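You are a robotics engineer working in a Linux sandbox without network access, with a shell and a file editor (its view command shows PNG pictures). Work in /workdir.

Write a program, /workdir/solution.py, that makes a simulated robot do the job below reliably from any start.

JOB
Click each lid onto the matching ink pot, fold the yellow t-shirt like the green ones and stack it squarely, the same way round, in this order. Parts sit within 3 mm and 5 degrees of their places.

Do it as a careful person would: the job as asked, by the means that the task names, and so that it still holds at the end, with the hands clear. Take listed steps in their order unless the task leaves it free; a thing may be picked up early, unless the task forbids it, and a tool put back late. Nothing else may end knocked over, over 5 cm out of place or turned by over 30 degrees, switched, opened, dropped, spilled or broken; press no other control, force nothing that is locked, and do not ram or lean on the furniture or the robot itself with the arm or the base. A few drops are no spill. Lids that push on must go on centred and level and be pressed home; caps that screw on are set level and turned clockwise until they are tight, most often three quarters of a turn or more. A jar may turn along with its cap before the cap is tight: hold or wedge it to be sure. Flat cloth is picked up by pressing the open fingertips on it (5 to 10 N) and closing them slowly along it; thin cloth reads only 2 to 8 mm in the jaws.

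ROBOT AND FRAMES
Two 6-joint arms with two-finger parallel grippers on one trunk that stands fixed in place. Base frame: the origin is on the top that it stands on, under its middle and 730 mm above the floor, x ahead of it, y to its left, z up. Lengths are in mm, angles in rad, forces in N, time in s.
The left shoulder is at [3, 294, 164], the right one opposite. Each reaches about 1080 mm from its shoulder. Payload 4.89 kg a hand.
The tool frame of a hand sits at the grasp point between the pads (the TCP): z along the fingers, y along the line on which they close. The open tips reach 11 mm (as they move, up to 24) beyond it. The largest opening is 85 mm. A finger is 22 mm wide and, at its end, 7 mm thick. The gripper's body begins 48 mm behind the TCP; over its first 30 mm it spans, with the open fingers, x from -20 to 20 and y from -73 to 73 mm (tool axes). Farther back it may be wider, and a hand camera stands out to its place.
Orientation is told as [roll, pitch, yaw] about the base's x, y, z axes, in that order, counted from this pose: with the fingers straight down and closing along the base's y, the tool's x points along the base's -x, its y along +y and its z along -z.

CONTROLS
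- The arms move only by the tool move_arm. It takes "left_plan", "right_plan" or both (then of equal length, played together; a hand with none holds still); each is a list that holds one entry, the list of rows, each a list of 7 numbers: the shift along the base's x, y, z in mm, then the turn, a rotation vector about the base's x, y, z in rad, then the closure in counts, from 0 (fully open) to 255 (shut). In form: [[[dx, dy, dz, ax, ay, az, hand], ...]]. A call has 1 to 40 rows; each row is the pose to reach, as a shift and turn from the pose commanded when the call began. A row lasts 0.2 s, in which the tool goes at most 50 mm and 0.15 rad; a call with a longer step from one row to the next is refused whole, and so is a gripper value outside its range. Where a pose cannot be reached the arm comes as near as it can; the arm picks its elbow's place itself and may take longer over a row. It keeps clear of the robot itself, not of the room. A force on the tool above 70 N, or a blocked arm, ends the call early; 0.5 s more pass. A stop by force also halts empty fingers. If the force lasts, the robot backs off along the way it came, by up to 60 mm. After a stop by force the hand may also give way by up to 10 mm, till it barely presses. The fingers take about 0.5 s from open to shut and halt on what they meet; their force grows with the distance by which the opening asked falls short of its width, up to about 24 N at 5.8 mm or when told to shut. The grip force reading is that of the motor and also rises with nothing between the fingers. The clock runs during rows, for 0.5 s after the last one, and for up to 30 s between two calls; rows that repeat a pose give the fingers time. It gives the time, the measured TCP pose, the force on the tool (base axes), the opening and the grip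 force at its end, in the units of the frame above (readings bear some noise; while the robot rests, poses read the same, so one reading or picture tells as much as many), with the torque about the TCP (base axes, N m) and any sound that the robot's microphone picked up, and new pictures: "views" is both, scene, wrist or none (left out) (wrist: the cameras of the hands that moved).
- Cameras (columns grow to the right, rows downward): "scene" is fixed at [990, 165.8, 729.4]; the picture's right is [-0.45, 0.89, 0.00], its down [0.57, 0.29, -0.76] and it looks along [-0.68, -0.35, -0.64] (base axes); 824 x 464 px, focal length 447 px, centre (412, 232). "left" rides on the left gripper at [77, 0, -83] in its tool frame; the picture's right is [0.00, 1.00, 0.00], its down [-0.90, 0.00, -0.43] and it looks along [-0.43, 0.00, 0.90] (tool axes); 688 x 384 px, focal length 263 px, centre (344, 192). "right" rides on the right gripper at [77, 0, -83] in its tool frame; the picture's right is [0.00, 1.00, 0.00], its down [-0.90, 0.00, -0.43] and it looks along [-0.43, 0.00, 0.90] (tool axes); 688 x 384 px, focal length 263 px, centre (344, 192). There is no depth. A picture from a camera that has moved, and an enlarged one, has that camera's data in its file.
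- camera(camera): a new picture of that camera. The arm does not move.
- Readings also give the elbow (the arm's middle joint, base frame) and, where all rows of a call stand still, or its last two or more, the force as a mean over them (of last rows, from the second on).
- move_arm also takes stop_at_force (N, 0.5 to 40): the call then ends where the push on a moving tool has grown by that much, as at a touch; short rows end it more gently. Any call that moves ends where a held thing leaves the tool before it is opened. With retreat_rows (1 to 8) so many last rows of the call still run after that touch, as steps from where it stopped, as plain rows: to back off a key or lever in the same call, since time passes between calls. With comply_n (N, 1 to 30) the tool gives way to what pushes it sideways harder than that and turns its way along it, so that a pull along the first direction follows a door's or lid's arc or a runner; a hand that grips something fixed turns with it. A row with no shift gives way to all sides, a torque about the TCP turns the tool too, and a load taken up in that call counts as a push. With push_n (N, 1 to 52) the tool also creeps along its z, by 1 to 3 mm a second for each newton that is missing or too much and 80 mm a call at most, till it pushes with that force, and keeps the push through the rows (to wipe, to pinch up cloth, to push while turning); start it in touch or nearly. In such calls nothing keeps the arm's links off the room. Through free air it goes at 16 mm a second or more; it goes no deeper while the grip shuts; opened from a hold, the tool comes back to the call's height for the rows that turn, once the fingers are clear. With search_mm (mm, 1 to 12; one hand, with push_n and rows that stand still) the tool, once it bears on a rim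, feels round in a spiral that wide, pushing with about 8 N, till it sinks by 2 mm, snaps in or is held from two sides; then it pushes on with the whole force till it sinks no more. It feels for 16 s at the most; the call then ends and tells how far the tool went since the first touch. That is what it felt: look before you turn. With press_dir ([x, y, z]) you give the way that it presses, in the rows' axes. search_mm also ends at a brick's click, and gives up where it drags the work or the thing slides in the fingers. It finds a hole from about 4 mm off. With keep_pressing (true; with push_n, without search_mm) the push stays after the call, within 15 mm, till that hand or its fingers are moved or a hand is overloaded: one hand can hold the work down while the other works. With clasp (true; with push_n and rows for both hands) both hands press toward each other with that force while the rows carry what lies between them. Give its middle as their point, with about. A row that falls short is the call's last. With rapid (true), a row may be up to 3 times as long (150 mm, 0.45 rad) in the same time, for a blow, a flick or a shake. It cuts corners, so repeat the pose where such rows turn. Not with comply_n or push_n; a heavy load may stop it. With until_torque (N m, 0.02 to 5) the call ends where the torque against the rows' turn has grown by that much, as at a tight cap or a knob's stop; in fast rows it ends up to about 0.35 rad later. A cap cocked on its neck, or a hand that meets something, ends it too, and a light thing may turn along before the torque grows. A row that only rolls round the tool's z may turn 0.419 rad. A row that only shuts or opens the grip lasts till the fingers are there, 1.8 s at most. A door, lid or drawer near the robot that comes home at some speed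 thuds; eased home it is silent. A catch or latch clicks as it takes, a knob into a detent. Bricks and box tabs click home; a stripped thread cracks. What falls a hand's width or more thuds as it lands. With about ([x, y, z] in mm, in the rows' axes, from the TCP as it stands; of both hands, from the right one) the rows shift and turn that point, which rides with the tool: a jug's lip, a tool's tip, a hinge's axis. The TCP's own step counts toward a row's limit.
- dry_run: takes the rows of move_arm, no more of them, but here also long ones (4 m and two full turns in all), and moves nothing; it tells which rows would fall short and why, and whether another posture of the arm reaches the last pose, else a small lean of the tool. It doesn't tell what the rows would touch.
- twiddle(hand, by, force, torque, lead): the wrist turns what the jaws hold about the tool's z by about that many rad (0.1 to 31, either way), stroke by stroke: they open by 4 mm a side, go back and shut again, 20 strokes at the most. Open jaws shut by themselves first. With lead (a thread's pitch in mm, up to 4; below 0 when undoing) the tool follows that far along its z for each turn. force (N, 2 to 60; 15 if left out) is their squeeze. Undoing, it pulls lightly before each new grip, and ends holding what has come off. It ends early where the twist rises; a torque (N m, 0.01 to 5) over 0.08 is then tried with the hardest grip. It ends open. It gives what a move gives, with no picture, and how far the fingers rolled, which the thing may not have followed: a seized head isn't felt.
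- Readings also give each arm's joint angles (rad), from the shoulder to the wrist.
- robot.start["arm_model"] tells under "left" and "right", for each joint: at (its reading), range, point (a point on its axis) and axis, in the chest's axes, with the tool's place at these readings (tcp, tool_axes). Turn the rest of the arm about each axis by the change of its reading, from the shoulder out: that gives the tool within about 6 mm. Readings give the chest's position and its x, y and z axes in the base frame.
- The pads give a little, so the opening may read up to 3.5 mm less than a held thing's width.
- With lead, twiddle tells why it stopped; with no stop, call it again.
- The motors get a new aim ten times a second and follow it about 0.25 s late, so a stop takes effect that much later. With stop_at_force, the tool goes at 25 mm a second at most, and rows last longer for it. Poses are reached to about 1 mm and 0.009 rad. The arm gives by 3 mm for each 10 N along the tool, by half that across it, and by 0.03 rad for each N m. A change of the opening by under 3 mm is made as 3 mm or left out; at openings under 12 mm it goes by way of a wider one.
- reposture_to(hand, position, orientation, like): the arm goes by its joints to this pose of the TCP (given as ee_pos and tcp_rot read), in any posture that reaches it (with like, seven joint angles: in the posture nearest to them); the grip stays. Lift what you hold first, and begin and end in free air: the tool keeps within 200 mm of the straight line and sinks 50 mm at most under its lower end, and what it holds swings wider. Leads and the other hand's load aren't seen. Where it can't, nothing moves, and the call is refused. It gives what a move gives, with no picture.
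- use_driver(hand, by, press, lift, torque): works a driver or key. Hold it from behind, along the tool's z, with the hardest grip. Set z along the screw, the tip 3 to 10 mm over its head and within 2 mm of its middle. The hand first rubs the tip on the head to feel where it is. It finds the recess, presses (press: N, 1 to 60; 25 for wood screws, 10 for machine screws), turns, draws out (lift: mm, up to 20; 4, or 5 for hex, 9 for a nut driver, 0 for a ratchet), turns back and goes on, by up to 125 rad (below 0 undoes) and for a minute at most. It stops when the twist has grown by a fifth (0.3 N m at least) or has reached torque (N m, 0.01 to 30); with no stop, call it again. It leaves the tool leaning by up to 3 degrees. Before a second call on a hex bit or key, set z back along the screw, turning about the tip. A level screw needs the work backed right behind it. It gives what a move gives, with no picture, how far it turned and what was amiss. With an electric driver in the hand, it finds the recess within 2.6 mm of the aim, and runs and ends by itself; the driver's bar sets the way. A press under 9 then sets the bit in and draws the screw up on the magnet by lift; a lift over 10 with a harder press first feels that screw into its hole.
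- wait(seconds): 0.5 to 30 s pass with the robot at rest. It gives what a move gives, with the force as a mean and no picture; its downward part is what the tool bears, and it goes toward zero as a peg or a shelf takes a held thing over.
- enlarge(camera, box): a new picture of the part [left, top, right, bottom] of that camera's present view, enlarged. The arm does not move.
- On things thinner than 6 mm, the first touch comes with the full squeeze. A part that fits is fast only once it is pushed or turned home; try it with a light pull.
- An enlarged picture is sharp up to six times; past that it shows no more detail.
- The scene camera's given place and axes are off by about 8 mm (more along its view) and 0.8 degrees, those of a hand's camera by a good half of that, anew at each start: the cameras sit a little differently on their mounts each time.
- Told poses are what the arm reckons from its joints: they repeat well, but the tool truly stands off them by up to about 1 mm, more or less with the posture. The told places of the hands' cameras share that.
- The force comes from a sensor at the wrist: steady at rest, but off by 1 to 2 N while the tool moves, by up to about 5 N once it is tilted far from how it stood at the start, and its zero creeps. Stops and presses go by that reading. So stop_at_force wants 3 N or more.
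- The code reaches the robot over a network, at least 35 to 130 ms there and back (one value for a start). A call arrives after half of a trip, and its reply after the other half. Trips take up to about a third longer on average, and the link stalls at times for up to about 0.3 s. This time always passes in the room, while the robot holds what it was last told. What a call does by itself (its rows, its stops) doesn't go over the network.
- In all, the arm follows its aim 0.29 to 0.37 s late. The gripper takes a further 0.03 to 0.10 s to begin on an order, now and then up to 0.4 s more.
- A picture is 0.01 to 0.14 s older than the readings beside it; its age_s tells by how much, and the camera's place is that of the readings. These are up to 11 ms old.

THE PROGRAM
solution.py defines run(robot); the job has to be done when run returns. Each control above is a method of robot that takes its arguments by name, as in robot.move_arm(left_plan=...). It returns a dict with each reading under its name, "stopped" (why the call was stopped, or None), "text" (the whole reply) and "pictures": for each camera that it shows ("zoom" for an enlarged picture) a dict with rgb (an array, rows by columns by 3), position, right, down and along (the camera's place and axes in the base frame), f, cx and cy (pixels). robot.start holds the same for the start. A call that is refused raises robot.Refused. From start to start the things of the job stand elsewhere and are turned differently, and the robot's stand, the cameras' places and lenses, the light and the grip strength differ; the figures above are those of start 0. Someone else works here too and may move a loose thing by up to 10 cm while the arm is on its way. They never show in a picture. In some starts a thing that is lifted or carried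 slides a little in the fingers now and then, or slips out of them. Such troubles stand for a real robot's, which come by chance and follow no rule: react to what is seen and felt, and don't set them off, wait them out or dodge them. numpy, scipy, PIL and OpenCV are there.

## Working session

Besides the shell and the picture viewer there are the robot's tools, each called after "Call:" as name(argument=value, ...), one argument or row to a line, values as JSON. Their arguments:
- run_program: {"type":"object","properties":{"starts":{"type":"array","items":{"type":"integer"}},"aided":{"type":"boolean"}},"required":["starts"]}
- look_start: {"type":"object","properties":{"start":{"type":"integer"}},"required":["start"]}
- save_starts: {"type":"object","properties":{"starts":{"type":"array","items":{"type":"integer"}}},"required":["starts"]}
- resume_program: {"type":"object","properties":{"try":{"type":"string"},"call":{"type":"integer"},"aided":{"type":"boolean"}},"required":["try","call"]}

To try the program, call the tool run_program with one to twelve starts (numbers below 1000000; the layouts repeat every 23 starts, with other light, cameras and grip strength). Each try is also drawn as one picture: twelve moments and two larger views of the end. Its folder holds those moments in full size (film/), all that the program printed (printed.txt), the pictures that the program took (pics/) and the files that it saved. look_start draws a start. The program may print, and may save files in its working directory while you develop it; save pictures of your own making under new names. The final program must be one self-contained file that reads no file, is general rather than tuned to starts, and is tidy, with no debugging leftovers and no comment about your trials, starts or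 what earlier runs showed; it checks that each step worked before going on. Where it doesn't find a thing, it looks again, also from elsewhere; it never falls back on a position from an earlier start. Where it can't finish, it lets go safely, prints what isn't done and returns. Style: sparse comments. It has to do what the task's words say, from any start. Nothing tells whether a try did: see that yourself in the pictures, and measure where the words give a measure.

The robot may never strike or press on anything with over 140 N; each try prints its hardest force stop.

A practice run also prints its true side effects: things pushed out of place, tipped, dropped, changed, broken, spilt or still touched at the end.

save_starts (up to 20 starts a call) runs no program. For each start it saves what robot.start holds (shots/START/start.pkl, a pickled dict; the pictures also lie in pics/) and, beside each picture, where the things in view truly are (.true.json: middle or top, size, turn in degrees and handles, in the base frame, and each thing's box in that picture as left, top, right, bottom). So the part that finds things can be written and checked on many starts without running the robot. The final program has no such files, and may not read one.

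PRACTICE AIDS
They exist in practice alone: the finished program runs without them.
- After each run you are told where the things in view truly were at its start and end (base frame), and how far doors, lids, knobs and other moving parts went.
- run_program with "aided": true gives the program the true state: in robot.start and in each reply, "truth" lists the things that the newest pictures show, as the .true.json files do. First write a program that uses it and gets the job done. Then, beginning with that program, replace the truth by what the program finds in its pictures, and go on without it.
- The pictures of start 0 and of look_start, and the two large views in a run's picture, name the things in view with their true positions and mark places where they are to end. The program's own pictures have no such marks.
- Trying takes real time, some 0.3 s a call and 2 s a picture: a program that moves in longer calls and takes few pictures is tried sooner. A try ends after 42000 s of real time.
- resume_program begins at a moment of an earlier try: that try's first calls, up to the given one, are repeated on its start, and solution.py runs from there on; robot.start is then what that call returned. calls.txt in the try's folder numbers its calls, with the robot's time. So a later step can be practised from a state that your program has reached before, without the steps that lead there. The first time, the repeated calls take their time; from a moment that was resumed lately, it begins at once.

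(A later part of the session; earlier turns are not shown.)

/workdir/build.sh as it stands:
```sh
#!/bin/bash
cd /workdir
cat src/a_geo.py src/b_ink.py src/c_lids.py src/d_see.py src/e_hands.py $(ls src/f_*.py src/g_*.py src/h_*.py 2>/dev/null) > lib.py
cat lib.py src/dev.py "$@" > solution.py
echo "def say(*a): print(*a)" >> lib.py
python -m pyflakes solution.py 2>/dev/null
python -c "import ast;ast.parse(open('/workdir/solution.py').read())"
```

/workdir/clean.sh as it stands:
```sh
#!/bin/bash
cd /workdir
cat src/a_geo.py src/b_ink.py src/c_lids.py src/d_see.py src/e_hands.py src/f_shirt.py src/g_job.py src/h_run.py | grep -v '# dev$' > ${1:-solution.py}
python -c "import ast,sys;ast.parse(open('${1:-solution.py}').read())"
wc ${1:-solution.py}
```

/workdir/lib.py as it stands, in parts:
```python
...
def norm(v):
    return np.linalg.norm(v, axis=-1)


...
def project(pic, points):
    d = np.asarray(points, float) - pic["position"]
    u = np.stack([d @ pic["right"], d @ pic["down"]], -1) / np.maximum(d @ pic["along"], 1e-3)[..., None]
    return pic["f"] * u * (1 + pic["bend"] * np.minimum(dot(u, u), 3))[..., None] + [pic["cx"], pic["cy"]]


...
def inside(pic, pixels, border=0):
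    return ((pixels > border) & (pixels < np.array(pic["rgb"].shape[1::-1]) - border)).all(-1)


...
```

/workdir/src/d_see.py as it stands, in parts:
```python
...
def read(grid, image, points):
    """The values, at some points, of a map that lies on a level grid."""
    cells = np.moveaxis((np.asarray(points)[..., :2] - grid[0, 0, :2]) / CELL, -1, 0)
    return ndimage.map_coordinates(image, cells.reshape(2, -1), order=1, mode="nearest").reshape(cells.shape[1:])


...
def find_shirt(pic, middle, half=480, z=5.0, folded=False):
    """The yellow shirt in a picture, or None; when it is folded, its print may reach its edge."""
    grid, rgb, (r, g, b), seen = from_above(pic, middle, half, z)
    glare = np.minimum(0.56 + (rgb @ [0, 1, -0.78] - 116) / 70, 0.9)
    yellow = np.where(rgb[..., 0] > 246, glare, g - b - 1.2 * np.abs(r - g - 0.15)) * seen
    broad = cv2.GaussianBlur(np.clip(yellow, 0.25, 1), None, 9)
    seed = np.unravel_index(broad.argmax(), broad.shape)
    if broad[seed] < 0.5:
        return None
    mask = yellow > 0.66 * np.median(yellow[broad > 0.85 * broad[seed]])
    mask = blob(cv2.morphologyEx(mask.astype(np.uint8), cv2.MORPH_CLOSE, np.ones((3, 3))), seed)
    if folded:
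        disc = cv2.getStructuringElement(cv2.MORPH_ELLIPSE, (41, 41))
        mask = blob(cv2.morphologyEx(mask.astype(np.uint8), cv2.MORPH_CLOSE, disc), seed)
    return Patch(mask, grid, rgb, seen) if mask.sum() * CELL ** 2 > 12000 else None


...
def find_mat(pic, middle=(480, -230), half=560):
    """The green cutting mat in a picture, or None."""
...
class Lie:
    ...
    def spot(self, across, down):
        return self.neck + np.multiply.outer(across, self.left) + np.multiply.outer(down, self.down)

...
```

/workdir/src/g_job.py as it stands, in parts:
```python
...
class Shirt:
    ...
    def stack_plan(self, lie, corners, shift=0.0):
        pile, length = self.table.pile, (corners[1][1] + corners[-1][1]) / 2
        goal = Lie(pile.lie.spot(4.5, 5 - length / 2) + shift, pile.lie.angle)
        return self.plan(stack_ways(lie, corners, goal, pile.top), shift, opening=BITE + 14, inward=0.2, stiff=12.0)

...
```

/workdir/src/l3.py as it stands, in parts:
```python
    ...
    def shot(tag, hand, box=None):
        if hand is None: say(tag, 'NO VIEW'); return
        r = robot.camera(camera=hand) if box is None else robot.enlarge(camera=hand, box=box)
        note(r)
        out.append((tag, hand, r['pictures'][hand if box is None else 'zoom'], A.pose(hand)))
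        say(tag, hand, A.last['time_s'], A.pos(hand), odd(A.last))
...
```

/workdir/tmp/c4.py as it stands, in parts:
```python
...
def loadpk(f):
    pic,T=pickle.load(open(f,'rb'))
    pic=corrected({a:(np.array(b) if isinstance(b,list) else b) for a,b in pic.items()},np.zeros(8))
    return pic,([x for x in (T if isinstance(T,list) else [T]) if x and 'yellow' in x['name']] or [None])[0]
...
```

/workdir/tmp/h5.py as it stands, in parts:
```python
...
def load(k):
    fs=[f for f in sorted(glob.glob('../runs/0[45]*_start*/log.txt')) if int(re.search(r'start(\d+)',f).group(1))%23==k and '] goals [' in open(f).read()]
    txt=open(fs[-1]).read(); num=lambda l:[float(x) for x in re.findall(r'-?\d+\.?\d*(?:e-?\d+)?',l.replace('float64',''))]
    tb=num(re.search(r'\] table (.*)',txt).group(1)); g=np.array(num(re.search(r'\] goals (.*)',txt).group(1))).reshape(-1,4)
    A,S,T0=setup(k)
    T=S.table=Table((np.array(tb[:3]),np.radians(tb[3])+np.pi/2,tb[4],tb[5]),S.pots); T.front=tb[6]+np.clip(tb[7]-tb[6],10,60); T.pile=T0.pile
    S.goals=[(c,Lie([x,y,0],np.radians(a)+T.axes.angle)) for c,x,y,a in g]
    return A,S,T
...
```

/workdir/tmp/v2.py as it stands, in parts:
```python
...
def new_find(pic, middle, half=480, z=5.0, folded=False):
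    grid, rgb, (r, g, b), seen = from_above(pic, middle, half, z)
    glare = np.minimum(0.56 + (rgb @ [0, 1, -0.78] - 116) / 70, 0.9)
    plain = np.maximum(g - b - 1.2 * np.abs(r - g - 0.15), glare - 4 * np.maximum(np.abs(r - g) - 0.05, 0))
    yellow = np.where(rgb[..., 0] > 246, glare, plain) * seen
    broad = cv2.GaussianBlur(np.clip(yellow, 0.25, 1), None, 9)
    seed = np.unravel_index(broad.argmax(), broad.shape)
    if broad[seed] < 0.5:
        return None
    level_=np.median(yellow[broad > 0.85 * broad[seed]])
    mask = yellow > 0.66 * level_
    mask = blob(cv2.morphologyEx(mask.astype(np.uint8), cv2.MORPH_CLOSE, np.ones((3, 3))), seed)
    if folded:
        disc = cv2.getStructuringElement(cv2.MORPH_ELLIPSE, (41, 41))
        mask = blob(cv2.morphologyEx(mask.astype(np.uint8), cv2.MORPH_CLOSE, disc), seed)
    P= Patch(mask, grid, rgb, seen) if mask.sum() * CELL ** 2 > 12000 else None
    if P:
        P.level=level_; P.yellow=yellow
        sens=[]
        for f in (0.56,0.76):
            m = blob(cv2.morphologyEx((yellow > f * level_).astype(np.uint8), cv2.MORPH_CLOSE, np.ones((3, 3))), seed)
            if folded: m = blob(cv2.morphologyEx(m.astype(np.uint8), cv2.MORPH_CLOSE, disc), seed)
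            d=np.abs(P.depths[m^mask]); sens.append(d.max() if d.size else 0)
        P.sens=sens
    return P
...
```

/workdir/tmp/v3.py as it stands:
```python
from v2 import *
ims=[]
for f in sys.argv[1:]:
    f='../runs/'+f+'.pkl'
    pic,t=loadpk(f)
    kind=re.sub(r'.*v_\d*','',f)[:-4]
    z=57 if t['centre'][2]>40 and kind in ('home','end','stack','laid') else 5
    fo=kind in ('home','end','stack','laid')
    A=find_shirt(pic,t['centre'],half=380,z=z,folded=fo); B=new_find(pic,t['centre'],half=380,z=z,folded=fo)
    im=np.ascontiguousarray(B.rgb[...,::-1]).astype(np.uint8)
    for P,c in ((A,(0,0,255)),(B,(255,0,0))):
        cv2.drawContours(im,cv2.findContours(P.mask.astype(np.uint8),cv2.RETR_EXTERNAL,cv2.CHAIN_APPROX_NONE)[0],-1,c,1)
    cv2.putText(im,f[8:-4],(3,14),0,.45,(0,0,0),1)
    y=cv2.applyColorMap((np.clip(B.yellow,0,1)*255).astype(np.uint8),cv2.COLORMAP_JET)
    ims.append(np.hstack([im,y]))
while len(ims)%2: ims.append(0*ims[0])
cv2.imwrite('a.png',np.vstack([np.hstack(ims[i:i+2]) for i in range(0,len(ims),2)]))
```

View /workdir/tmp/a.png

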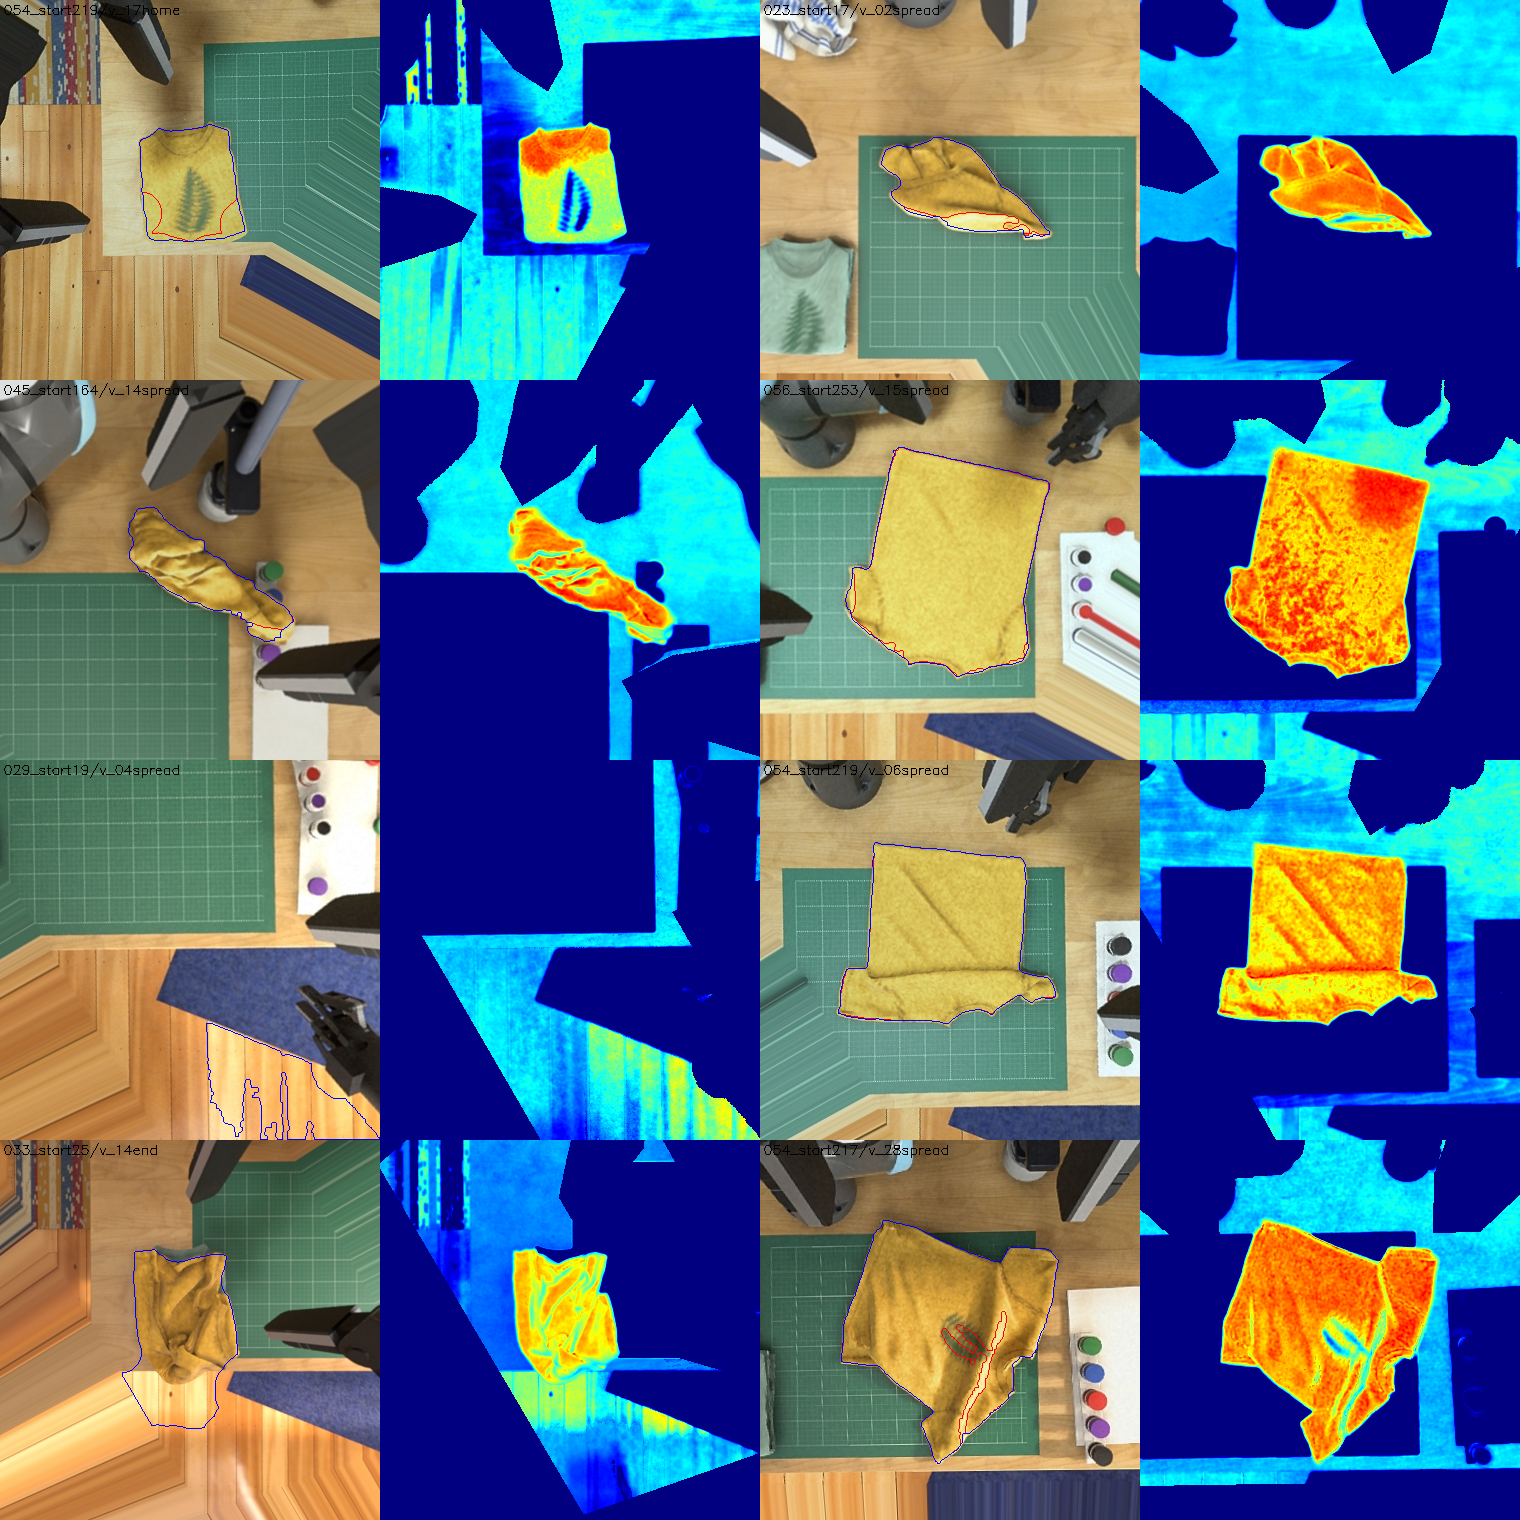

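```bash
cd /workdir/tmp; sed -i 's|    plain = np.maximum(g - b - 1.2 \* np.abs(r - g - 0.15), glare - 4 \* np.maximum(np.abs(r - g) - 0.05, 0))|    plain = np.maximum(g - b - 1.4 * np.maximum(np.abs(r - g - 0.08) - 0.06, 0), glare - 4 * np.maximum(np.abs(r - g) - 0.05, 0))|' v2.py; grep -n "plain =" v2.py
(python v2.py 0 & python v2.py 1; wait)
cat > v4.py <<'E'
import pickle,collections,numpy as np
o=pickle.load(open('/workdir/tmp/v2_0.pkl','rb'))+pickle.load(open('/workdir/tmp/v2_1.pkl','rb'))
print([x for x in o if x[4] is None and x[2]!=x[3]], sum(x[4] is None for x in o))
o=[x for x in o if x[4] is not None]
print('median area change',np.median([x[3] for x in o if x[1]=='end']),np.median([x[3] for x in o if x[1]=='half']), 'n low',sum(x[4][0]>30 for x in o),'n high',sum(x[4][1]>30 for x in o))
for x in sorted(o,key=lambda x:-x[2])[:14]: print(x[0][8:],round(x[2]),x[3],np.round(x[4]),round(x[5],2))
print('low');
for x in sorted(o,key=lambda x:-x[4][0])[:12]: print(x[0][8:],round(x[2]),x[3],np.round(x[4]),round(x[5],2))
print('high');
for x in sorted(o,key=lambda x:-x[4][1])[:12]: print(x[0][8:],round(x[2]),x[3],np.round(x[4]),round(x[5],2))
E
python v4.py; sed -n 1,75p ../src/f_shirt.py
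```

```text
6:    plain = np.maximum(g - b - 1.4 * np.maximum(np.abs(r - g - 0.08) - 0.06, 0), glare - 4 * np.maximum(np.abs(r - g) - 0.05, 0))
[] 28
median area change 332.0 396.0 n low 21 n high 105
033_start25/v_12end.pkl 180 10960.0 [16. 51.] 0.59
056_start253/v_26home.pkl 104 20056.0 [2. 3.] 0.76
033_start1/v_14end.pkl 78 4032.0 [151.  38.] 0.65
023_start0/v_14end.pkl 64 -13004.0 [63. 68.] 0.88
023_start0/v_16end.pkl 58 -12244.0 [60. 52.] 0.9
029_start19/v_04spread.pkl 58 -2372.0 [22. 48.] 0.52
054_start219/v_17home.pkl 49 7376.0 [4. 6.] 0.75
032_start25/v_13spread.pkl 48 -4568.0 [ 30. 139.] 0.87
033_start25/v_14end.pkl 46 2796.0 [149.  30.] 0.59
038_start128/v_05T.pkl 43 2468.0 [29. 24.] 0.78
029_start20/v_01spread.pkl 43 -2836.0 [14. 64.] 0.9
054_start217/v_27spread.pkl 40 -1212.0 [  6. 146.] 0.9
056_start253/v_27home.pkl 40 6584.0 [2. 2.] 0.83
051_start184/v_20spread.pkl 38 2916.0 [43. 36.] 0.77
low
033_start25/v_05spread.pkl 12 -1304.0 [275.  68.] 0.9
056_start253/v_15spread.pkl 20 4232.0 [250.   3.] 0.75
033_start25/v_15end.pkl 16 3020.0 [203.  27.] 0.6
054_start217/v_05T.pkl 9 92.0 [196.  18.] 0.9
033_start1/v_14end.pkl 78 4032.0 [151.  38.] 0.65
033_start25/v_14end.pkl 46 2796.0 [149.  30.] 0.59
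033_start15/v_12end.pkl 4 -516.0 [147.   4.] 0.77
033_start15/v_13end.pkl 2 72.0 [147.   4.] 0.72
055_start234/v_08spread.pkl 3 684.0 [139.  46.] 0.9
037_start92/v_03spread.pkl 2 48.0 [121.  28.] 0.9
032_start15/v_04T.pkl 21 1152.0 [117.  25.] 0.75
037_start92/v_05T.pkl 2 256.0 [114.   6.] 0.9
high
032_start25/v_11spread.pkl 9 -2188.0 [ 12. 154.] 0.85
032_start25/v_10spread.pkl 11 -2124.0 [ 10. 153.] 0.86
054_start217/v_27spread.pkl 40 -1212.0 [  6. 146.] 0.9
054_start217/v_28spread.pkl 10 6452.0 [  6. 144.] 0.72
032_start25/v_13spread.pkl 48 -4568.0 [ 30. 139.] 0.87
055_start231/v_08spread.pkl 12 4600.0 [  4. 131.] 0.72
055_start233/v_09spread.pkl 2 980.0 [  3. 123.] 0.75
054_start217/v_30T.pkl 6 -24.0 [ 10. 112.] 0.9
023_start0/v_02spread.pkl 12 -972.0 [  8. 102.] 0.86
033_start9/v_13end.pkl 14 -1032.0 [18. 94.] 0.9
054_start217/v_54spread.pkl 6 -1128.0 [ 4. 94.] 0.89
051_start189/v_12spread.pkl 6 -600.0 [ 7. 89.] 0.9


# ---------------------------------------------------------------- the shirt's ways

HALF, FOLD = 90.0, 230.0  # how far the creases lie from the shirt's middle line and from its neck
CUFF_SPAN = 447.0
BITE, INSET = 34.0, 17.0  # how far from the end and from the side a corner is pinched
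SCOOP = -0.03


def lay_ways(picks, facing, end, angle, over, hang, span, skews=(0, 0), short=0.0):
    """Two hands' stops that lift the cloth by two points and draw it out over the table toward an end.

    With over, the hands go on across where the cloth lay. With short, they come down so much sooner and steeper."""
    d, middle = level(angle), at(np.mean(picks, 0), 0)
    later = facing + wrap(angle + np.pi * (not over) - facing)
    apart = min(norm(picks[0] - picks[1]) / 2, span / 2 - 40)
    run = hang + 55 - short
    drawn = ((0, hang + 30, 0.3), (35, hang - 5, 0.3), (110, hang - 55, 0.3), (hang - 75, 145, 0.3), (run, 12, 0.6))
    ways = []
    for pick, skew in zip(picks, skews):
        side, sign = np.sign((pick - middle) @ level(facing + np.pi / 2)), 1 if over else -1
        first, across = side * level(facing + np.pi / 2), side * level(later + np.pi / 2)
        mid = (facing + later) / 2
        ways.append([
            stop(pick, pick[2], facing + skew),
            stop((pick + middle + apart * first) / 2, 0.45 * hang, facing + skew / 2),
            stop((middle + end - run * d) / 2 + side * apart * level(mid + np.pi / 2), hang + 20, mid, 0.15 * sign),
            stop(end - run * d + apart * across, hang + 30, later, 0.3 * sign),
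            *(stop(end + (s - run) * d + span / 2 * across, z, later, tilt * sign) for s, z, tilt in drawn)])
    return ways


def steered(picks, lie, goal, distance):
    """Where a left and a right point go when the shirt is drawn so far toward its hem and a little onto a goal."""
    middle, half = picks.mean(0) + distance * lie.down, (picks[0] - picks[1]) / 2
    aside = np.clip(lie.local(middle)[0] - goal.local(middle)[0], -abs(distance) / 4, abs(distance) / 4)
    most = 0.4 * abs(distance) / norm(half)
    swing = np.clip(wrap(heading(goal.left) - heading(half)), -most, most)
    return middle + aside * goal.left + np.outer([1, -1], turn(swing * Z) @ half)


def drag_ways(picks, ends, inward, lift=16.0):
    """Stops that draw the cloth over the table by an edge."""
    return [[stop(pick + u * (end - pick), z, heading(inward), tilt)
             for u, z, tilt in ((0, 0, SCOOP), (0.12, lift, -0.2), (0.8, lift, -0.4), (1, 8, -0.6))]
            for pick, end in zip(picks, ends)]


def sleeve_ways(lie, cuffs):
    """Stops that draw both sleeves out flat."""
    ways = []
    for s in (1, -1):
        facing, down = heading(-s * lie.left), min(CUFF[1], lie.local(cuffs[s])[1] + 15)
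        start, end = (p - 28 * s * lie.left + 10 * lie.down for p in (cuffs[s], lie.spot(s * CUFF[0], down)))
        ways.append([stop(start, 0, facing), stop(start, 12, facing, -0.15), stop(end, 8, facing, -0.45)])
    return ways


def side_way(pick, inward, distance, z, skew):
    """Stops that fold a point of one side in."""
    way = arc(pick, pick + distance * inward, heading(inward), 0.37 * distance + 7, z, 0.6)
    way[:, 3] += np.linspace(skew, 0.6 * skew, len(way))
    way[0, 4] = SCOOP
    return way


def half_ways(lie, corners, slide, scoop):
    """Stops that take the strip by the hem's corners, draw it on by some mm, and bring the hem to the shoulders."""
    half, ways = (corners[1][0] - corners[-1][0]) / 2, []
    for s, (across, down) in corners.items():
        pick = lie.spot(across - s * INSET, down - 32)
        end = lie.spot(4 + s * (half - INSET), 2 * FOLD + 10 - down + slide)
        way = arc(pick + slide * lie.down, end, lie.angle + np.pi, 135, 26, 0.6)
        ways.append([stop(pick, 0, way[0, 3], scoop), *[way[0] + [0, 0, 14, 0, 0]] * (slide > 0), *way[1:]])
```

```bash
cd /workdir/tmp; sed -i 's|g - b - 1.4 \* np.maximum(np.abs(r - g - 0.08) - 0.06, 0)|g - b - 1.2 * np.maximum(np.abs(r - g - 0.11) - 0.04, 0)|' v2.py; grep -n "plain =" v2.py
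(python v2.py 0 & python v2.py 1; wait); python v4.py; python v3.py 032_start25/v_10spread 033_start25/v_05spread 054_start217/v_05T 055_start234/v_08spread 023_start0/v_14end 037_start92/v_03spread 033_start15/v_12end 038_start124/v_09side; sed -n 75,170p ../src/f_shirt.py
```

```text
6:    plain = np.maximum(g - b - 1.2 * np.maximum(np.abs(r - g - 0.11) - 0.04, 0), glare - 4 * np.maximum(np.abs(r - g) - 0.05, 0))
[('../runs/029_start15/v_06spread.pkl', 'spread', True, False, None)] 28
median area change 184.0 200.0 n low 23 n high 57
056_start253/v_26home.pkl 104 19988.0 [2. 2.] 0.76
054_start219/v_17home.pkl 49 6892.0 [ 6. 11.] 0.77
056_start253/v_27home.pkl 40 6584.0 [2. 2.] 0.83
056_start253/v_28home.pkl 38 6760.0 [2. 2.] 0.72
023_start17/v_02spread.pkl 37 5156.0 [ 4. 37.] 0.75
051_start184/v_20spread.pkl 36 2584.0 [47. 36.] 0.8
055_start236/v_10spread.pkl 32 2152.0 [12. 10.] 0.9
045_start164/v_14spread.pkl 28 2148.0 [14. 28.] 0.74
056_start253/v_03spread.pkl 27 3324.0 [ 4. 14.] 0.78
044_start156/v_05T.pkl 26 2608.0 [12. 30.] 0.8
045_start164/v_15spread.pkl 25 2392.0 [ 6. 15.] 0.77
020_start17/v_0.pkl 23 2684.0 [ 4. 37.] 0.72
045_start164/v_02spread.pkl 22 2112.0 [ 4. 40.] 0.73
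020_start17/v_1.pkl 21 7328.0 [4. 4.] 0.74
low
029_start19/v_04spread.pkl 0 0.0 [647.  58.] 0.52
056_start274/v_07spread.pkl 6 2048.0 [415.   2.] 0.7
033_start25/v_05spread.pkl 2 88.0 [275.  18.] 0.9
056_start253/v_15spread.pkl 20 4008.0 [250.   4.] 0.75
054_start217/v_05T.pkl 3 280.0 [196.  18.] 0.9
033_start25/v_14end.pkl 2 64.0 [193.  23.] 0.64
033_start25/v_12end.pkl 2 172.0 [182.  29.] 0.64
033_start15/v_12end.pkl 2 32.0 [147.   4.] 0.76
033_start1/v_14end.pkl 2 12.0 [146.  34.] 0.69
033_start15/v_13end.pkl 2 32.0 [144.   3.] 0.75
055_start234/v_08spread.pkl 3 844.0 [139.  46.] 0.9
037_start92/v_03spread.pkl 2 156.0 [121.  18.] 0.9
high
032_start25/v_10spread.pkl 2 112.0 [  6. 155.] 0.85
032_start25/v_11spread.pkl 3 180.0 [  6. 155.] 0.84
054_start217/v_27spread.pkl 2 472.0 [  6. 149.] 0.83
054_start217/v_28spread.pkl 10 5972.0 [  4. 144.] 0.76
055_start231/v_08spread.pkl 12 4376.0 [  4. 132.] 0.75
055_start231/v_09spread.pkl 2 376.0 [  4. 131.] 0.75
055_start233/v_09spread.pkl 2 512.0 [  3. 123.] 0.78
033_start25/v_15end.pkl 2 128.0 [55. 93.] 0.64
045_start177/v_08spread.pkl 2 592.0 [ 6. 75.] 0.8
023_start0/v_14end.pkl 2 4.0 [11. 66.] 0.85
032_start25/v_07spread.pkl 2 136.0 [12. 66.] 0.89
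038_start124/v_09side.pkl 4 112.0 [ 6. 63.] 0.9
        ways.append([stop(pick, 0, way[0, 3], scoop), *[way[0] + [0, 0, 14, 0, 0]] * (slide > 0), *way[1:]])
    return ways


def stack_ways(lie, corners, goal, top):
    """Stops that lift the folded shirt by its fold and draw it over the pile, with its neck onto a goal."""
    sign = 1 if lie.down @ goal.down < 0 else -1
    floor, hang, facing = top * (sign < 0), (corners[1][1] + corners[-1][1]) / 2 - 3, lie.angle + np.pi
    later = facing + wrap(goal.angle - facing, np.pi)
    drawn = ((hang + 48, hang + top + 10, 0), (hang + 48, hang - 10, 0.1), (hang + 25, hang - 30, 0.15),
             (hang - 15, hang + top - 90, 0.25), (0.45 * hang, top + 75, 0.45), (20, top + 26, 0.6), (0, top + 13, 0.6))
    ways = []
    for s, (across, down) in corners.items():
        pick, end = lie.spot(across - INSET * s, down - BITE), goal.spot(sign * (INSET * s - across), down - BITE + 9)
        ways.append([stop(pick, floor, facing), stop(pick - 0.25 * hang * lie.down, 0.62 * hang + floor, facing),
                     stop(pick - 0.6 * hang * lie.down, hang + top + 10, facing),
                     *(stop(end - back * goal.down, z, later, sign * tilt) for back, z, tilt in drawn)])
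    return ways


class Table:
    """Where cloth may lie: on and behind the mat, clear of the pile, the pots and the robot."""

    def __init__(self, mat, pots):
        middle, angle, self.length, self.width = mat
        angle += np.pi / 2 if level(angle + np.pi / 2) @ (middle - BASES["right"] / 2) > 0 else -np.pi / 2
        self.axes, self.front = Lie(middle, angle), self.width / 2
        self.pots, self.pile = np.array(pots).reshape(-1, 3), None

    def things(self, shift=0.0):
        """The pots and the pile, this perhaps shifted, as capsules."""
        pile, z = self.pile, self.pile.top / 2
        across = np.linspace(-1, 1, 5) * (pile.width / 2 - z + 5)
        ends = [np.vstack([pile.lie.spot(across, 0 * across + s * (pile.length / 2 - z + 7)) + shift + z * Z,
                           self.pots * [1, 1, 0] + (21 + s) * Z]) for s in (1, -1)]
        return *ends, np.r_[[z] * 5, [25.0] * len(self.pots)]

    def hold(self, tip, outward, inset):
        """Where fingers can go down on a tip of the cloth, at the height of what bears it there; None if nowhere."""
        for point in tip - np.arange(inset, 50, 4)[:, None] * outward:
            beside = self.pile.distance(point)
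            if (abs(beside) > 28 and self.axes.local(point)[1] < self.front - 15
                    and all(norm((point - pot)[:2]) > 62 for pot in self.pots)):
                return at(point, self.pile.top * (beside < 0))
        return None

    def clearance(self, points):
        across, ahead = self.axes.local(points)
        spare = [self.front - 8 - ahead, ahead + self.width / 2 + 260,
                 self.length / 2 + 35 - across, self.length / 2 + 60 + across,
                 self.pile.distance(points) - 20, norm(points[..., :2]) - 75]
        spare += [norm((points - base)[..., :2]) - 100 for base in BASES.values()]
        spare += [norm((points - pot)[..., :2]) - 50 for pot in self.pots]
        return np.min(spare, 0)

    def places(self, shape, grips, turns):
        """Lies in which a shape is clear and both arms are likely to reach some points, the best first."""
        offsets = np.stack(np.meshgrid(np.arange(-160, 181, 10.0), np.arange(-260, 121, 10.0)), -1).reshape(-1, 2)
        middles = self.axes.spot(*offsets.T)
        found = []
        for angle in self.axes.angle + np.array(turns):
            lie = Lie(-shape[:, 1].mean() * level(angle), angle)
            spare = self.clearance(middles[:, None] + lie.spot(*shape.T)).min(1)
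            points = (middles[:, None] + lie.spot(*grips.T))[..., :2]
            reach = np.stack([norm(points - base[:2]) for base in BASES.values()] + [norm(points) + 60])
            cost = (np.maximum(20 - spare, 0) / 18) ** 2 + ((np.maximum(360 - reach, 0) / 110) ** 2).sum(0).max(1)
            cost += ((np.maximum(reach[:2] - 780, 0) / 160) ** 2).sum(0).max(1)
            cost[spare < -2] = np.inf
            for _ in range(3):
                k = cost.argmin()
                if np.isfinite(cost[k]):
                    found.append((cost[k], Lie(middles[k] + lie.neck, angle)))
                cost[norm(middles - middles[k]) < 45] = np.inf
        return sorted(found, key=lambda place: place[0])

    def within_reach(self, tip, outward, middle):
        """A free spot that both hands reach, to which a short drag draws a tip out of a heap."""
        spots = self.axes.spot(*np.mgrid[-400:400:10.0, -400:300:10.0].reshape(2, -1))
        reach = [norm((spots - base)[:, :2]) for base in BASES.values()]
        excess = np.max([np.max(reach, 0) - 880, 310 - np.min(reach, 0),
                         60 - self.clearance(spots), 290 - norm(spots - middle)], 0)
        return spots[np.argmin(norm(spots - tip - 60 * outward) + 5 * np.maximum(excess, 0))]

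    def ahead(self, shirt):
        """How far a shirt may still be drawn toward the table's far edge."""
        return self.front - 15 - self.axes.local(shirt.outline)[1].max()

    def brink(self, lie, beyond):
        """Where the middle line of some axes passes the table's edge by so many mm."""
        return lie.spot(0, (self.front + beyond - self.axes.local(lie.neck)[1]) / (lie.down @ self.axes.down))


def both_sides(points):
    points = along(np.array(points, float), np.arange(0, len(points) - 0.9, 1 / 3))
    return np.vstack([points, points * [-1, 1]])
```

View /workdir/tmp/a.png

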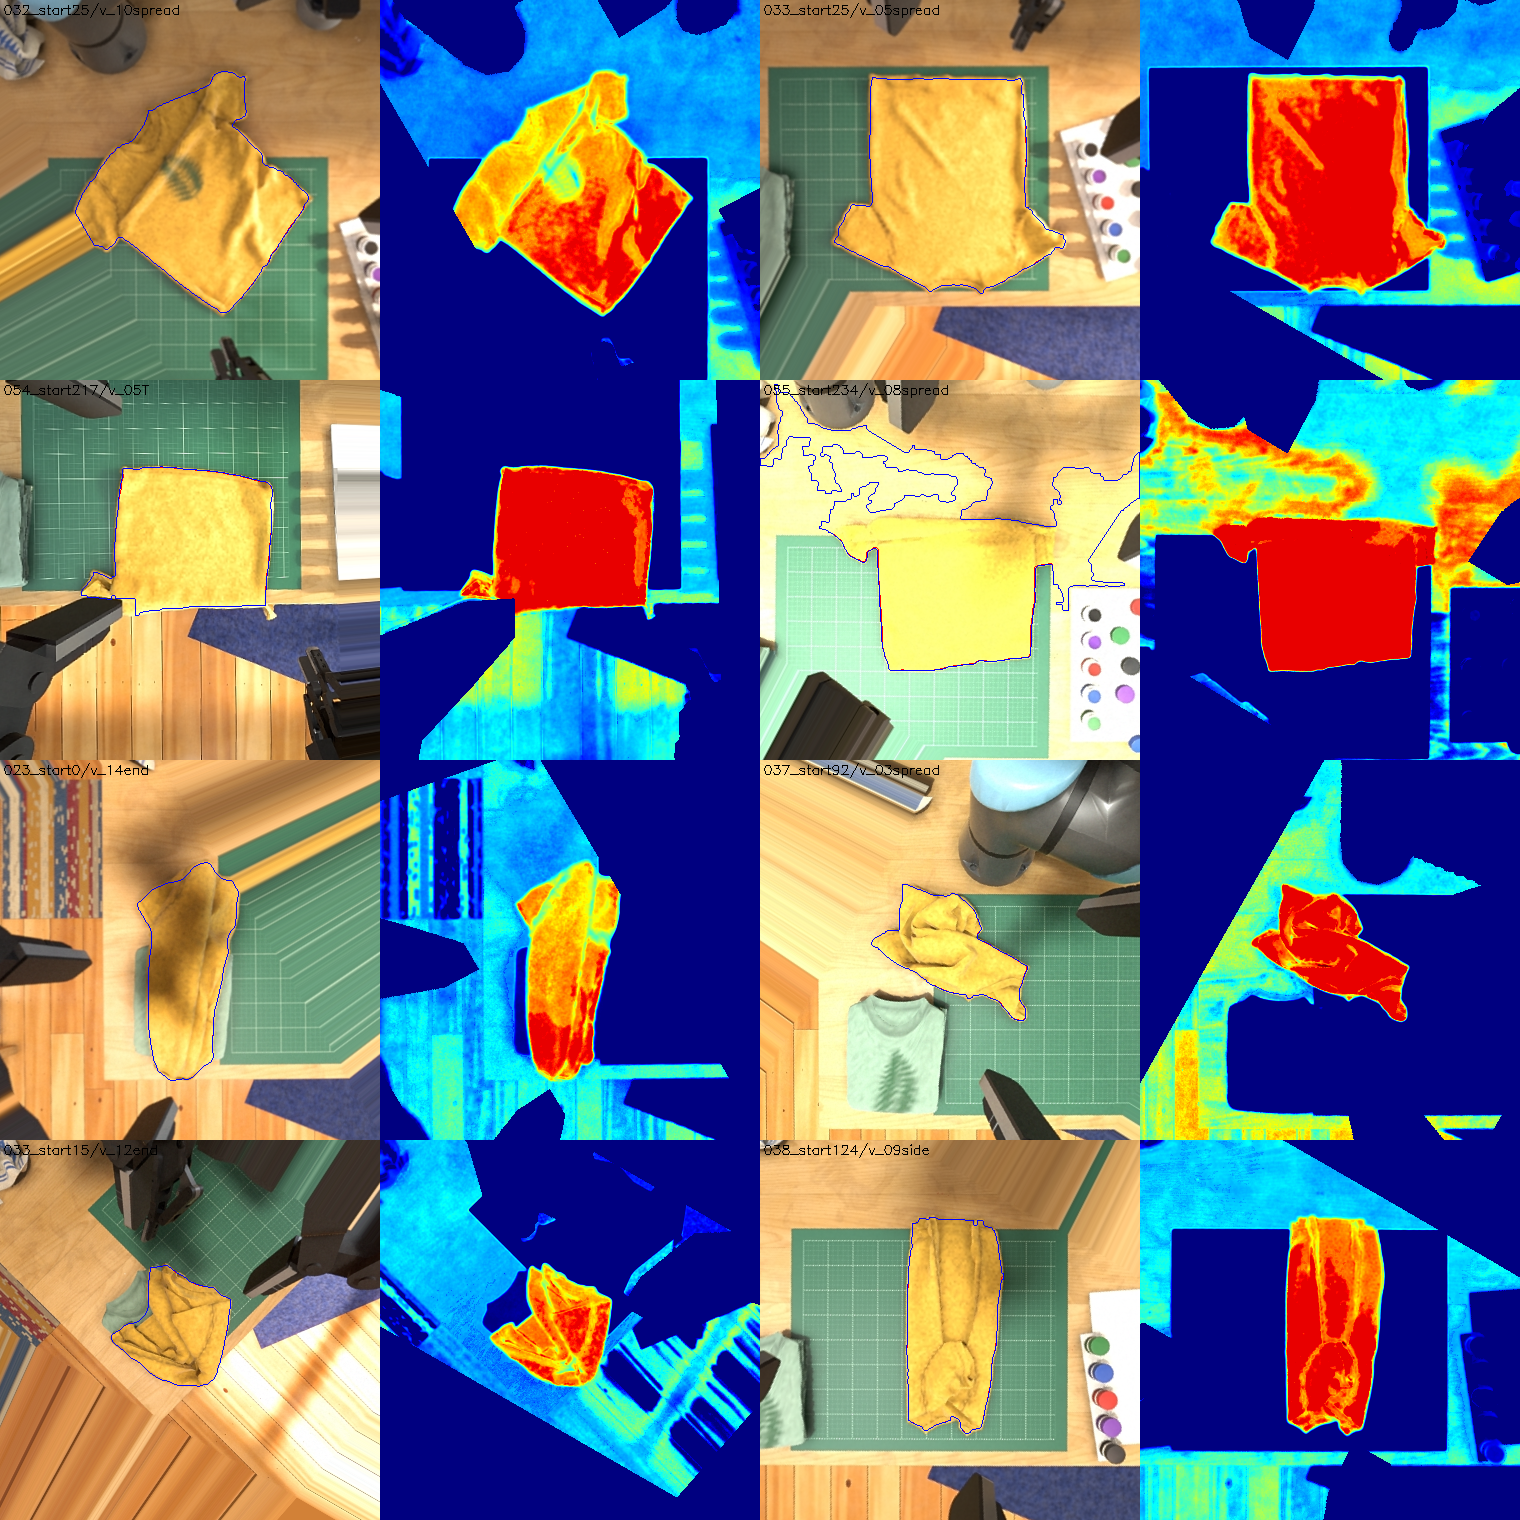

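```bash
cd /workdir/tmp; grep -n "def picture" -A14 ../src/a_geo.py; cat > v5.py <<'E'
from c4 import *
o=[]
for f in sorted(glob.glob('../runs/0[2-5]*_start*/v_*.pkl')):
    try: pic,t=loadpk(f)
    except Exception: continue
    o.append(((pic['rgb'][...,1]>248).mean(),pic['rgb'].mean(),f[8:]))
for x in sorted(o)[::-1][:12]: print(np.round(x[:2],2),x[2])
print(sorted((round(x[1]),x[2]) for x in o)[:5])
for x in o:
    if '055_start234' in x[2]: print(np.round(x[:2],2),x[2])
E
python v5.py
```

```text
460:    def picture(self, camera, box=None):
461-        if box is None:
462-            pic = self.robot.camera(camera=camera)["pictures"][camera]
463-        else:
464-            pic = self.robot.enlarge(camera=camera, box=[int(v) for v in box])["pictures"]["zoom"]
465-        return corrected(pic, self.mount[camera])
466-
467-    def close_up(self, hand, target, half):
468-        """An enlarged picture of what lies within some mm of a point."""
469-        p, r = self.pose(hand)
470-        lens = {"position": p + r @ CAM_AT, "right": r[:, 1], "along": r @ [-np.sin(CAM_TILT), 0, np.cos(CAM_TILT)],
471-                "down": r @ [-np.cos(CAM_TILT), 0, -np.sin(CAM_TILT)], "f": 263.0, "cx": 344.0, "cy": 192.0}
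472-        lens = corrected(lens, self.mount[hand])
473-        depth = max((target - lens["position"]) @ lens["along"], 50)
474-        size = np.clip(263 * half / depth, 32, 192) * np.array([688 / 384, 1])
[  0.47 186.38] 055_start234/v_08spread.pkl
[  0.13 141.66] 032_start15/v_04T.pkl
[  0.13 140.7 ] 033_start15/v_04T.pkl
[  0.13 140.13] 029_start15/v_04spread.pkl
[  0.13 163.63] 037_start101/v_06T.pkl
[  0.12 140.81] 023_start15/v_04spread.pkl
[  0.12 144.11] 033_start15/v_12end.pkl
[  0.11 137.62] 023_start15/v_12spread.pkl
[  0.11 136.56] 023_start15/v_08spread.pkl
[  0.11 136.11] 023_start15/v_06spread.pkl
[  0.1  144.73] 033_start15/v_05spread.pkl
[  0.1  141.39] 033_start15/v_13end.pkl
[(55, '038_start135/v_22home.pkl'), (58, '038_start135/v_02spread.pkl'), (65, '038_start135/v_03spread.pkl'), (69, '038_start135/v_21end.pkl'), (70, '038_start135/v_17end.pkl')]
[  0.   125.26] 055_start234/v_02spread.pkl
[  0.   114.46] 055_start234/v_03spread.pkl
[  0.   111.47] 055_start234/v_05spread.pkl
[  0.01 125.39] 055_start234/v_07spread.pkl
[  0.47 186.38] 055_start234/v_08spread.pkl
[  0.   113.22] 055_start234/v_09spread.pkl
[  0.   113.33] 055_start234/v_11spread.pkl
[  0.01 130.84] 055_start234/v_12spread.pkl
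[  0.   124.71] 055_start234/v_13spread.pkl
[  0.   119.37] 055_start234/v_15T.pkl
[  0.01 115.59] 055_start234/v_16T.pkl
[  0.02 135.3 ] 055_start234/v_17spread.pkl
[  0.   111.25] 055_start234/v_18spread.pkl
[  0.   118.58] 055_start234/v_19spread.pkl
[  0.   113.91] 055_start234/v_20spread.pkl
[  0.02 130.43] 055_start234/v_22spread.pkl
```

```bash
cd /workdir; python - <<'E'
import re
p='src/d_see.py'; s=open(p).read()
s=s.replace('''    yellow = np.where(rgb[..., 0] > 246, glare, g - b - 1.2 * np.abs(r - g - 0.15)) * seen
''','''    plain = g - b - 1.2 * np.maximum(np.abs(r - g - 0.11) - 0.04, 0)
    washed = glare - 4 * np.maximum(np.abs(r - g) - 0.05, 0)
    yellow = np.where(rgb[..., 0] > 246, glare, np.maximum(plain, washed)) * seen
''')
s=s.replace('''    if broad[seed] < 0.5:
''','''    find_shirt.broad = broad[seed]  # dev
    if broad[seed] < 0.5:
''')
open(p,'w').write(s)
p='src/g_job.py'; s=open(p).read()
s=s.replace('spot(4.5, 5 - length / 2)','spot(1.0, 5 - length / 2)')
open(p,'w').write(s)
E
./build.sh src/xdev.py; cd tmp; cat > v6.py <<'E'
from c4 import *
o=[]
for f in sorted(glob.glob('../runs/0[2-5]*_start*/v_*.pkl')):
    try: pic,t=loadpk(f)
    except Exception: continue
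    if not t: continue
    P=find_shirt(pic,t['centre']); o.append((round(float(find_shirt.broad),2),P and round(P.area),P and round(norm((P.middle-t['centre'])[:2])),bool(inside(pic,project(pic,np.array([t['centre']])))[0]),f[8:]))
for x in sorted(o,key=lambda x:x[0])[18:50]: print(x)
o=[]
for s in range(26):
    P,T=shot(s); c=np.array(T['yellow t-shirt']['centre']); m=find_mat(P['scene']); S=find_shirt(P['scene'],m.middle if m else c,650,30.0)
    o.append((round(float(find_shirt.broad),2),S and round(norm((S.middle-c)[:2]))))
print(o)
E
python v6.py
```

```text
(0.42, None, None, True, '029_start15/v_05spread.pkl')
(0.42, None, None, True, '029_start15/v_07spread.pkl')
(0.42, None, None, True, '029_start22/v_10spread.pkl')
(0.43, None, None, True, '029_start22/v_09spread.pkl')
(0.43, None, None, True, '031_start36/v_10edge.pkl')
(0.46, None, None, True, '029_start20/v_04spread.pkl')
(0.48, None, None, True, '029_start15/v_04spread.pkl')
(0.49, None, None, True, '029_start22/v_07spread.pkl')
(0.5, 78048, 386, True, '029_start15/v_06spread.pkl')
(0.54, 58044, 381, True, '029_start19/v_04spread.pkl')
(0.56, None, None, False, '023_start17/v_12end.pkl')
(0.65, 27116, 2, True, '037_start98/v_02spread.pkl')
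(0.65, 27812, 1, True, '045_start161/v_02spread.pkl')
(0.66, 28356, 2, True, '031_start25/v_01heap.pkl')
(0.66, 28364, 2, True, '032_start25/v_01spread.pkl')
(0.66, 28384, 2, True, '033_start25/v_01spread.pkl')
(0.66, 72396, 24, True, '033_start25/v_12end.pkl')
(0.66, 77028, 29, True, '033_start25/v_14end.pkl')
(0.67, 28356, 2, True, '030_start25/v_01heap.pkl')
(0.67, 92412, 59, True, '033_start25/v_15end.pkl')
(0.67, 26968, 1, True, '044_start159/v_02spread.pkl')
(0.68, 27248, 1, True, '020_start12/v_0.pkl')
(0.68, 27156, 1, True, '023_start5/v_01spread.pkl')
(0.68, 43472, 5, True, '030_start25/v_02drag.pkl')
(0.68, 42264, 5, True, '031_start25/v_02drag.pkl')
(0.68, 33444, 7, True, '031_start48/v_07edge.pkl')
(0.68, 27884, 4, True, '032_start12/v_01spread.pkl')
(0.68, 27876, 4, True, '033_start12/v_01spread.pkl')
(0.68, 59300, 34, True, '033_start25/v_13end.pkl')
(0.68, 57640, 42, True, '033_start25/v_16end.pkl')
(0.68, 26936, 1, True, '052_start193/v_02spread.pkl')
(0.68, 27208, 3, True, '052_start199/v_02spread.pkl')
[(0.69, 36), (0.74, 18), (0.74, 16), (0.84, 22), (0.79, 11), (0.68, 16), (0.8, 18), (0.76, None), (0.77, 16), (0.74, 8), (0.78, 18), (0.73, 16), (0.74, 29), (0.83, 24), (0.74, 10), (0.78, 22), (0.87, 13), (0.74, 2), (0.74, 8), (0.8, 15), (0.76, 11), (0.77, 18), (0.89, 17), (0.75, 11), (0.84, 29), (0.74, 7)]
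```

```bash
cd /workdir; sed -i 's/    if broad\[seed\] < 0.5:/    if broad[seed] < 0.56:/; /find_shirt.broad = /d' src/d_see.py; ./build.sh src/xdev.py; ./clean.sh; python tmp/lint.py solution.py; python tmp/sig.py solution.py; python -m pyflakes solution.py; grep -n "dev\|say(" solution.py; cp solution.py old/solution_057.py; cat tmp/un.py; head -3 tmp/ends_053.txt
```

```text
  2473  16948 127085 solution.py
unused globals ['LEANS', 'run']
unused attrs set() unused methods set()
long 0
order? 395 hand <- other | free_way(other, self.aim[other], (p[0], r[0]), self.angles(hand))
order? 2046 lie <- goal | self.draw_back(goal, goal, hem, min(260.0, HEM[1] + 90 - below.mean()), 100)
BAD 1222 read(grid) ["missing a required argument: 'image'"]
order? 2264 goal <- lie | self.draw_on(lie, lie, shirt, 40, apart=width - 36)
odd attrs [', x, x_scale=[1, 1, 1, 0.05, 0.05], max_nfev=25).x', 're.findall', 'rng.random', 'rng.uniform', 'robot.start', 'self.robot.camera', 'self.robot.dry_run', 'self.robot.enlarge', 'self.robot.move_arm', "ze), loss='soft_l1', x_scale='jac', max_nfev=30).x"]
# un.py RUN : end pictures of unaided tries, measured against ends_RUN.txt (start px py yaw hem0 xyz hem1 xyz)
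import sys, glob, json, os
sys.path.insert(0, '..')
import lib
from lib import *
lib.say = lambda *a: None
def loadpic(f):
    j = json.load(open(f[:-4] + '.json'))
    return {**{k: np.array(v) if isinstance(v, list) else v for k, v in j.items()}, 'rgb': cv2.imread(f)[..., ::-1].copy(), 'bend': 0.0}
if __name__ == '__main__':
    run = sys.argv[1]; H = 370; ims = []
    T = {int(l.split()[0]): np.array(l.split()[1:], float) for l in open('ends_%s.txt' % run)}
    for s, t in T.items():
        f = sorted(glob.glob('../runs/%s_start%d/pics/*.png' % (run, s)))[-1]
        pic = loadpic(f); tp = Lie(t[:2], np.radians(t[2] - 90))
        P = find_shirt(pic, t[:2], z=57., folded=True)
        lie, L, W = box_of(P, tp); a, dn = tp.local(P.outline * [1, 1, 0]); c = collar_of(P, lie)
        hems = t[3:9].reshape(2, 3)
        print(s, os.path.basename(f), 'edges', np.round([-a.min() - 94.5, a.max() - 94.5, -dn.min() - 114.5, dn.max() - 114.5]).astype(int), 'box %.0f x %.0f' % (W, L), 'ang %+.1f' % np.degrees(wrap(lie.angle - tp.angle)),
              'out %.0f/%.0f' % (np.abs(lie.local(P.outline)[0]).max() - W / 2, bulge_of(P, lie)[0]), 'collar', c is not None and round(lie.local(c)[0]), 'hems', np.round(tp.local(hems)[0]), hems[:, 2])
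        v, u = np.mgrid[-160:160:H * 1j, -160:160:H * 1j]
        im = sample(pic['rgb'], project(pic, tp.spot(u, v) + 55 * Z))[..., ::-1].copy()
        k = H / 320; cv2.rectangle(im, (int(H / 2 - 94 * k), int(H / 2 - 114 * k)), (int(H / 2 + 94 * k), int(H / 2 + 114 * k)), (255, 0, 255), 1)
        cv2.putText(im, str(s), (3, 15), 0, .5, (255, 255, 255), 1); ims.append(im)
    ims += [0 * ims[0]] * (-len(ims) % 4)
    cv2.imwrite('a.png', np.vstack([np.hstack(ims[i:i + 4]) for i in range(0, len(ims), 4)]))
204 519 -611 90 407 -680 56 474 -501 38
205 660 -608 87 560 -676 43 602 -528 49
206 661 -600 91 563 -661 57 597 -497 47
python3.13: No module named pyflakes
```

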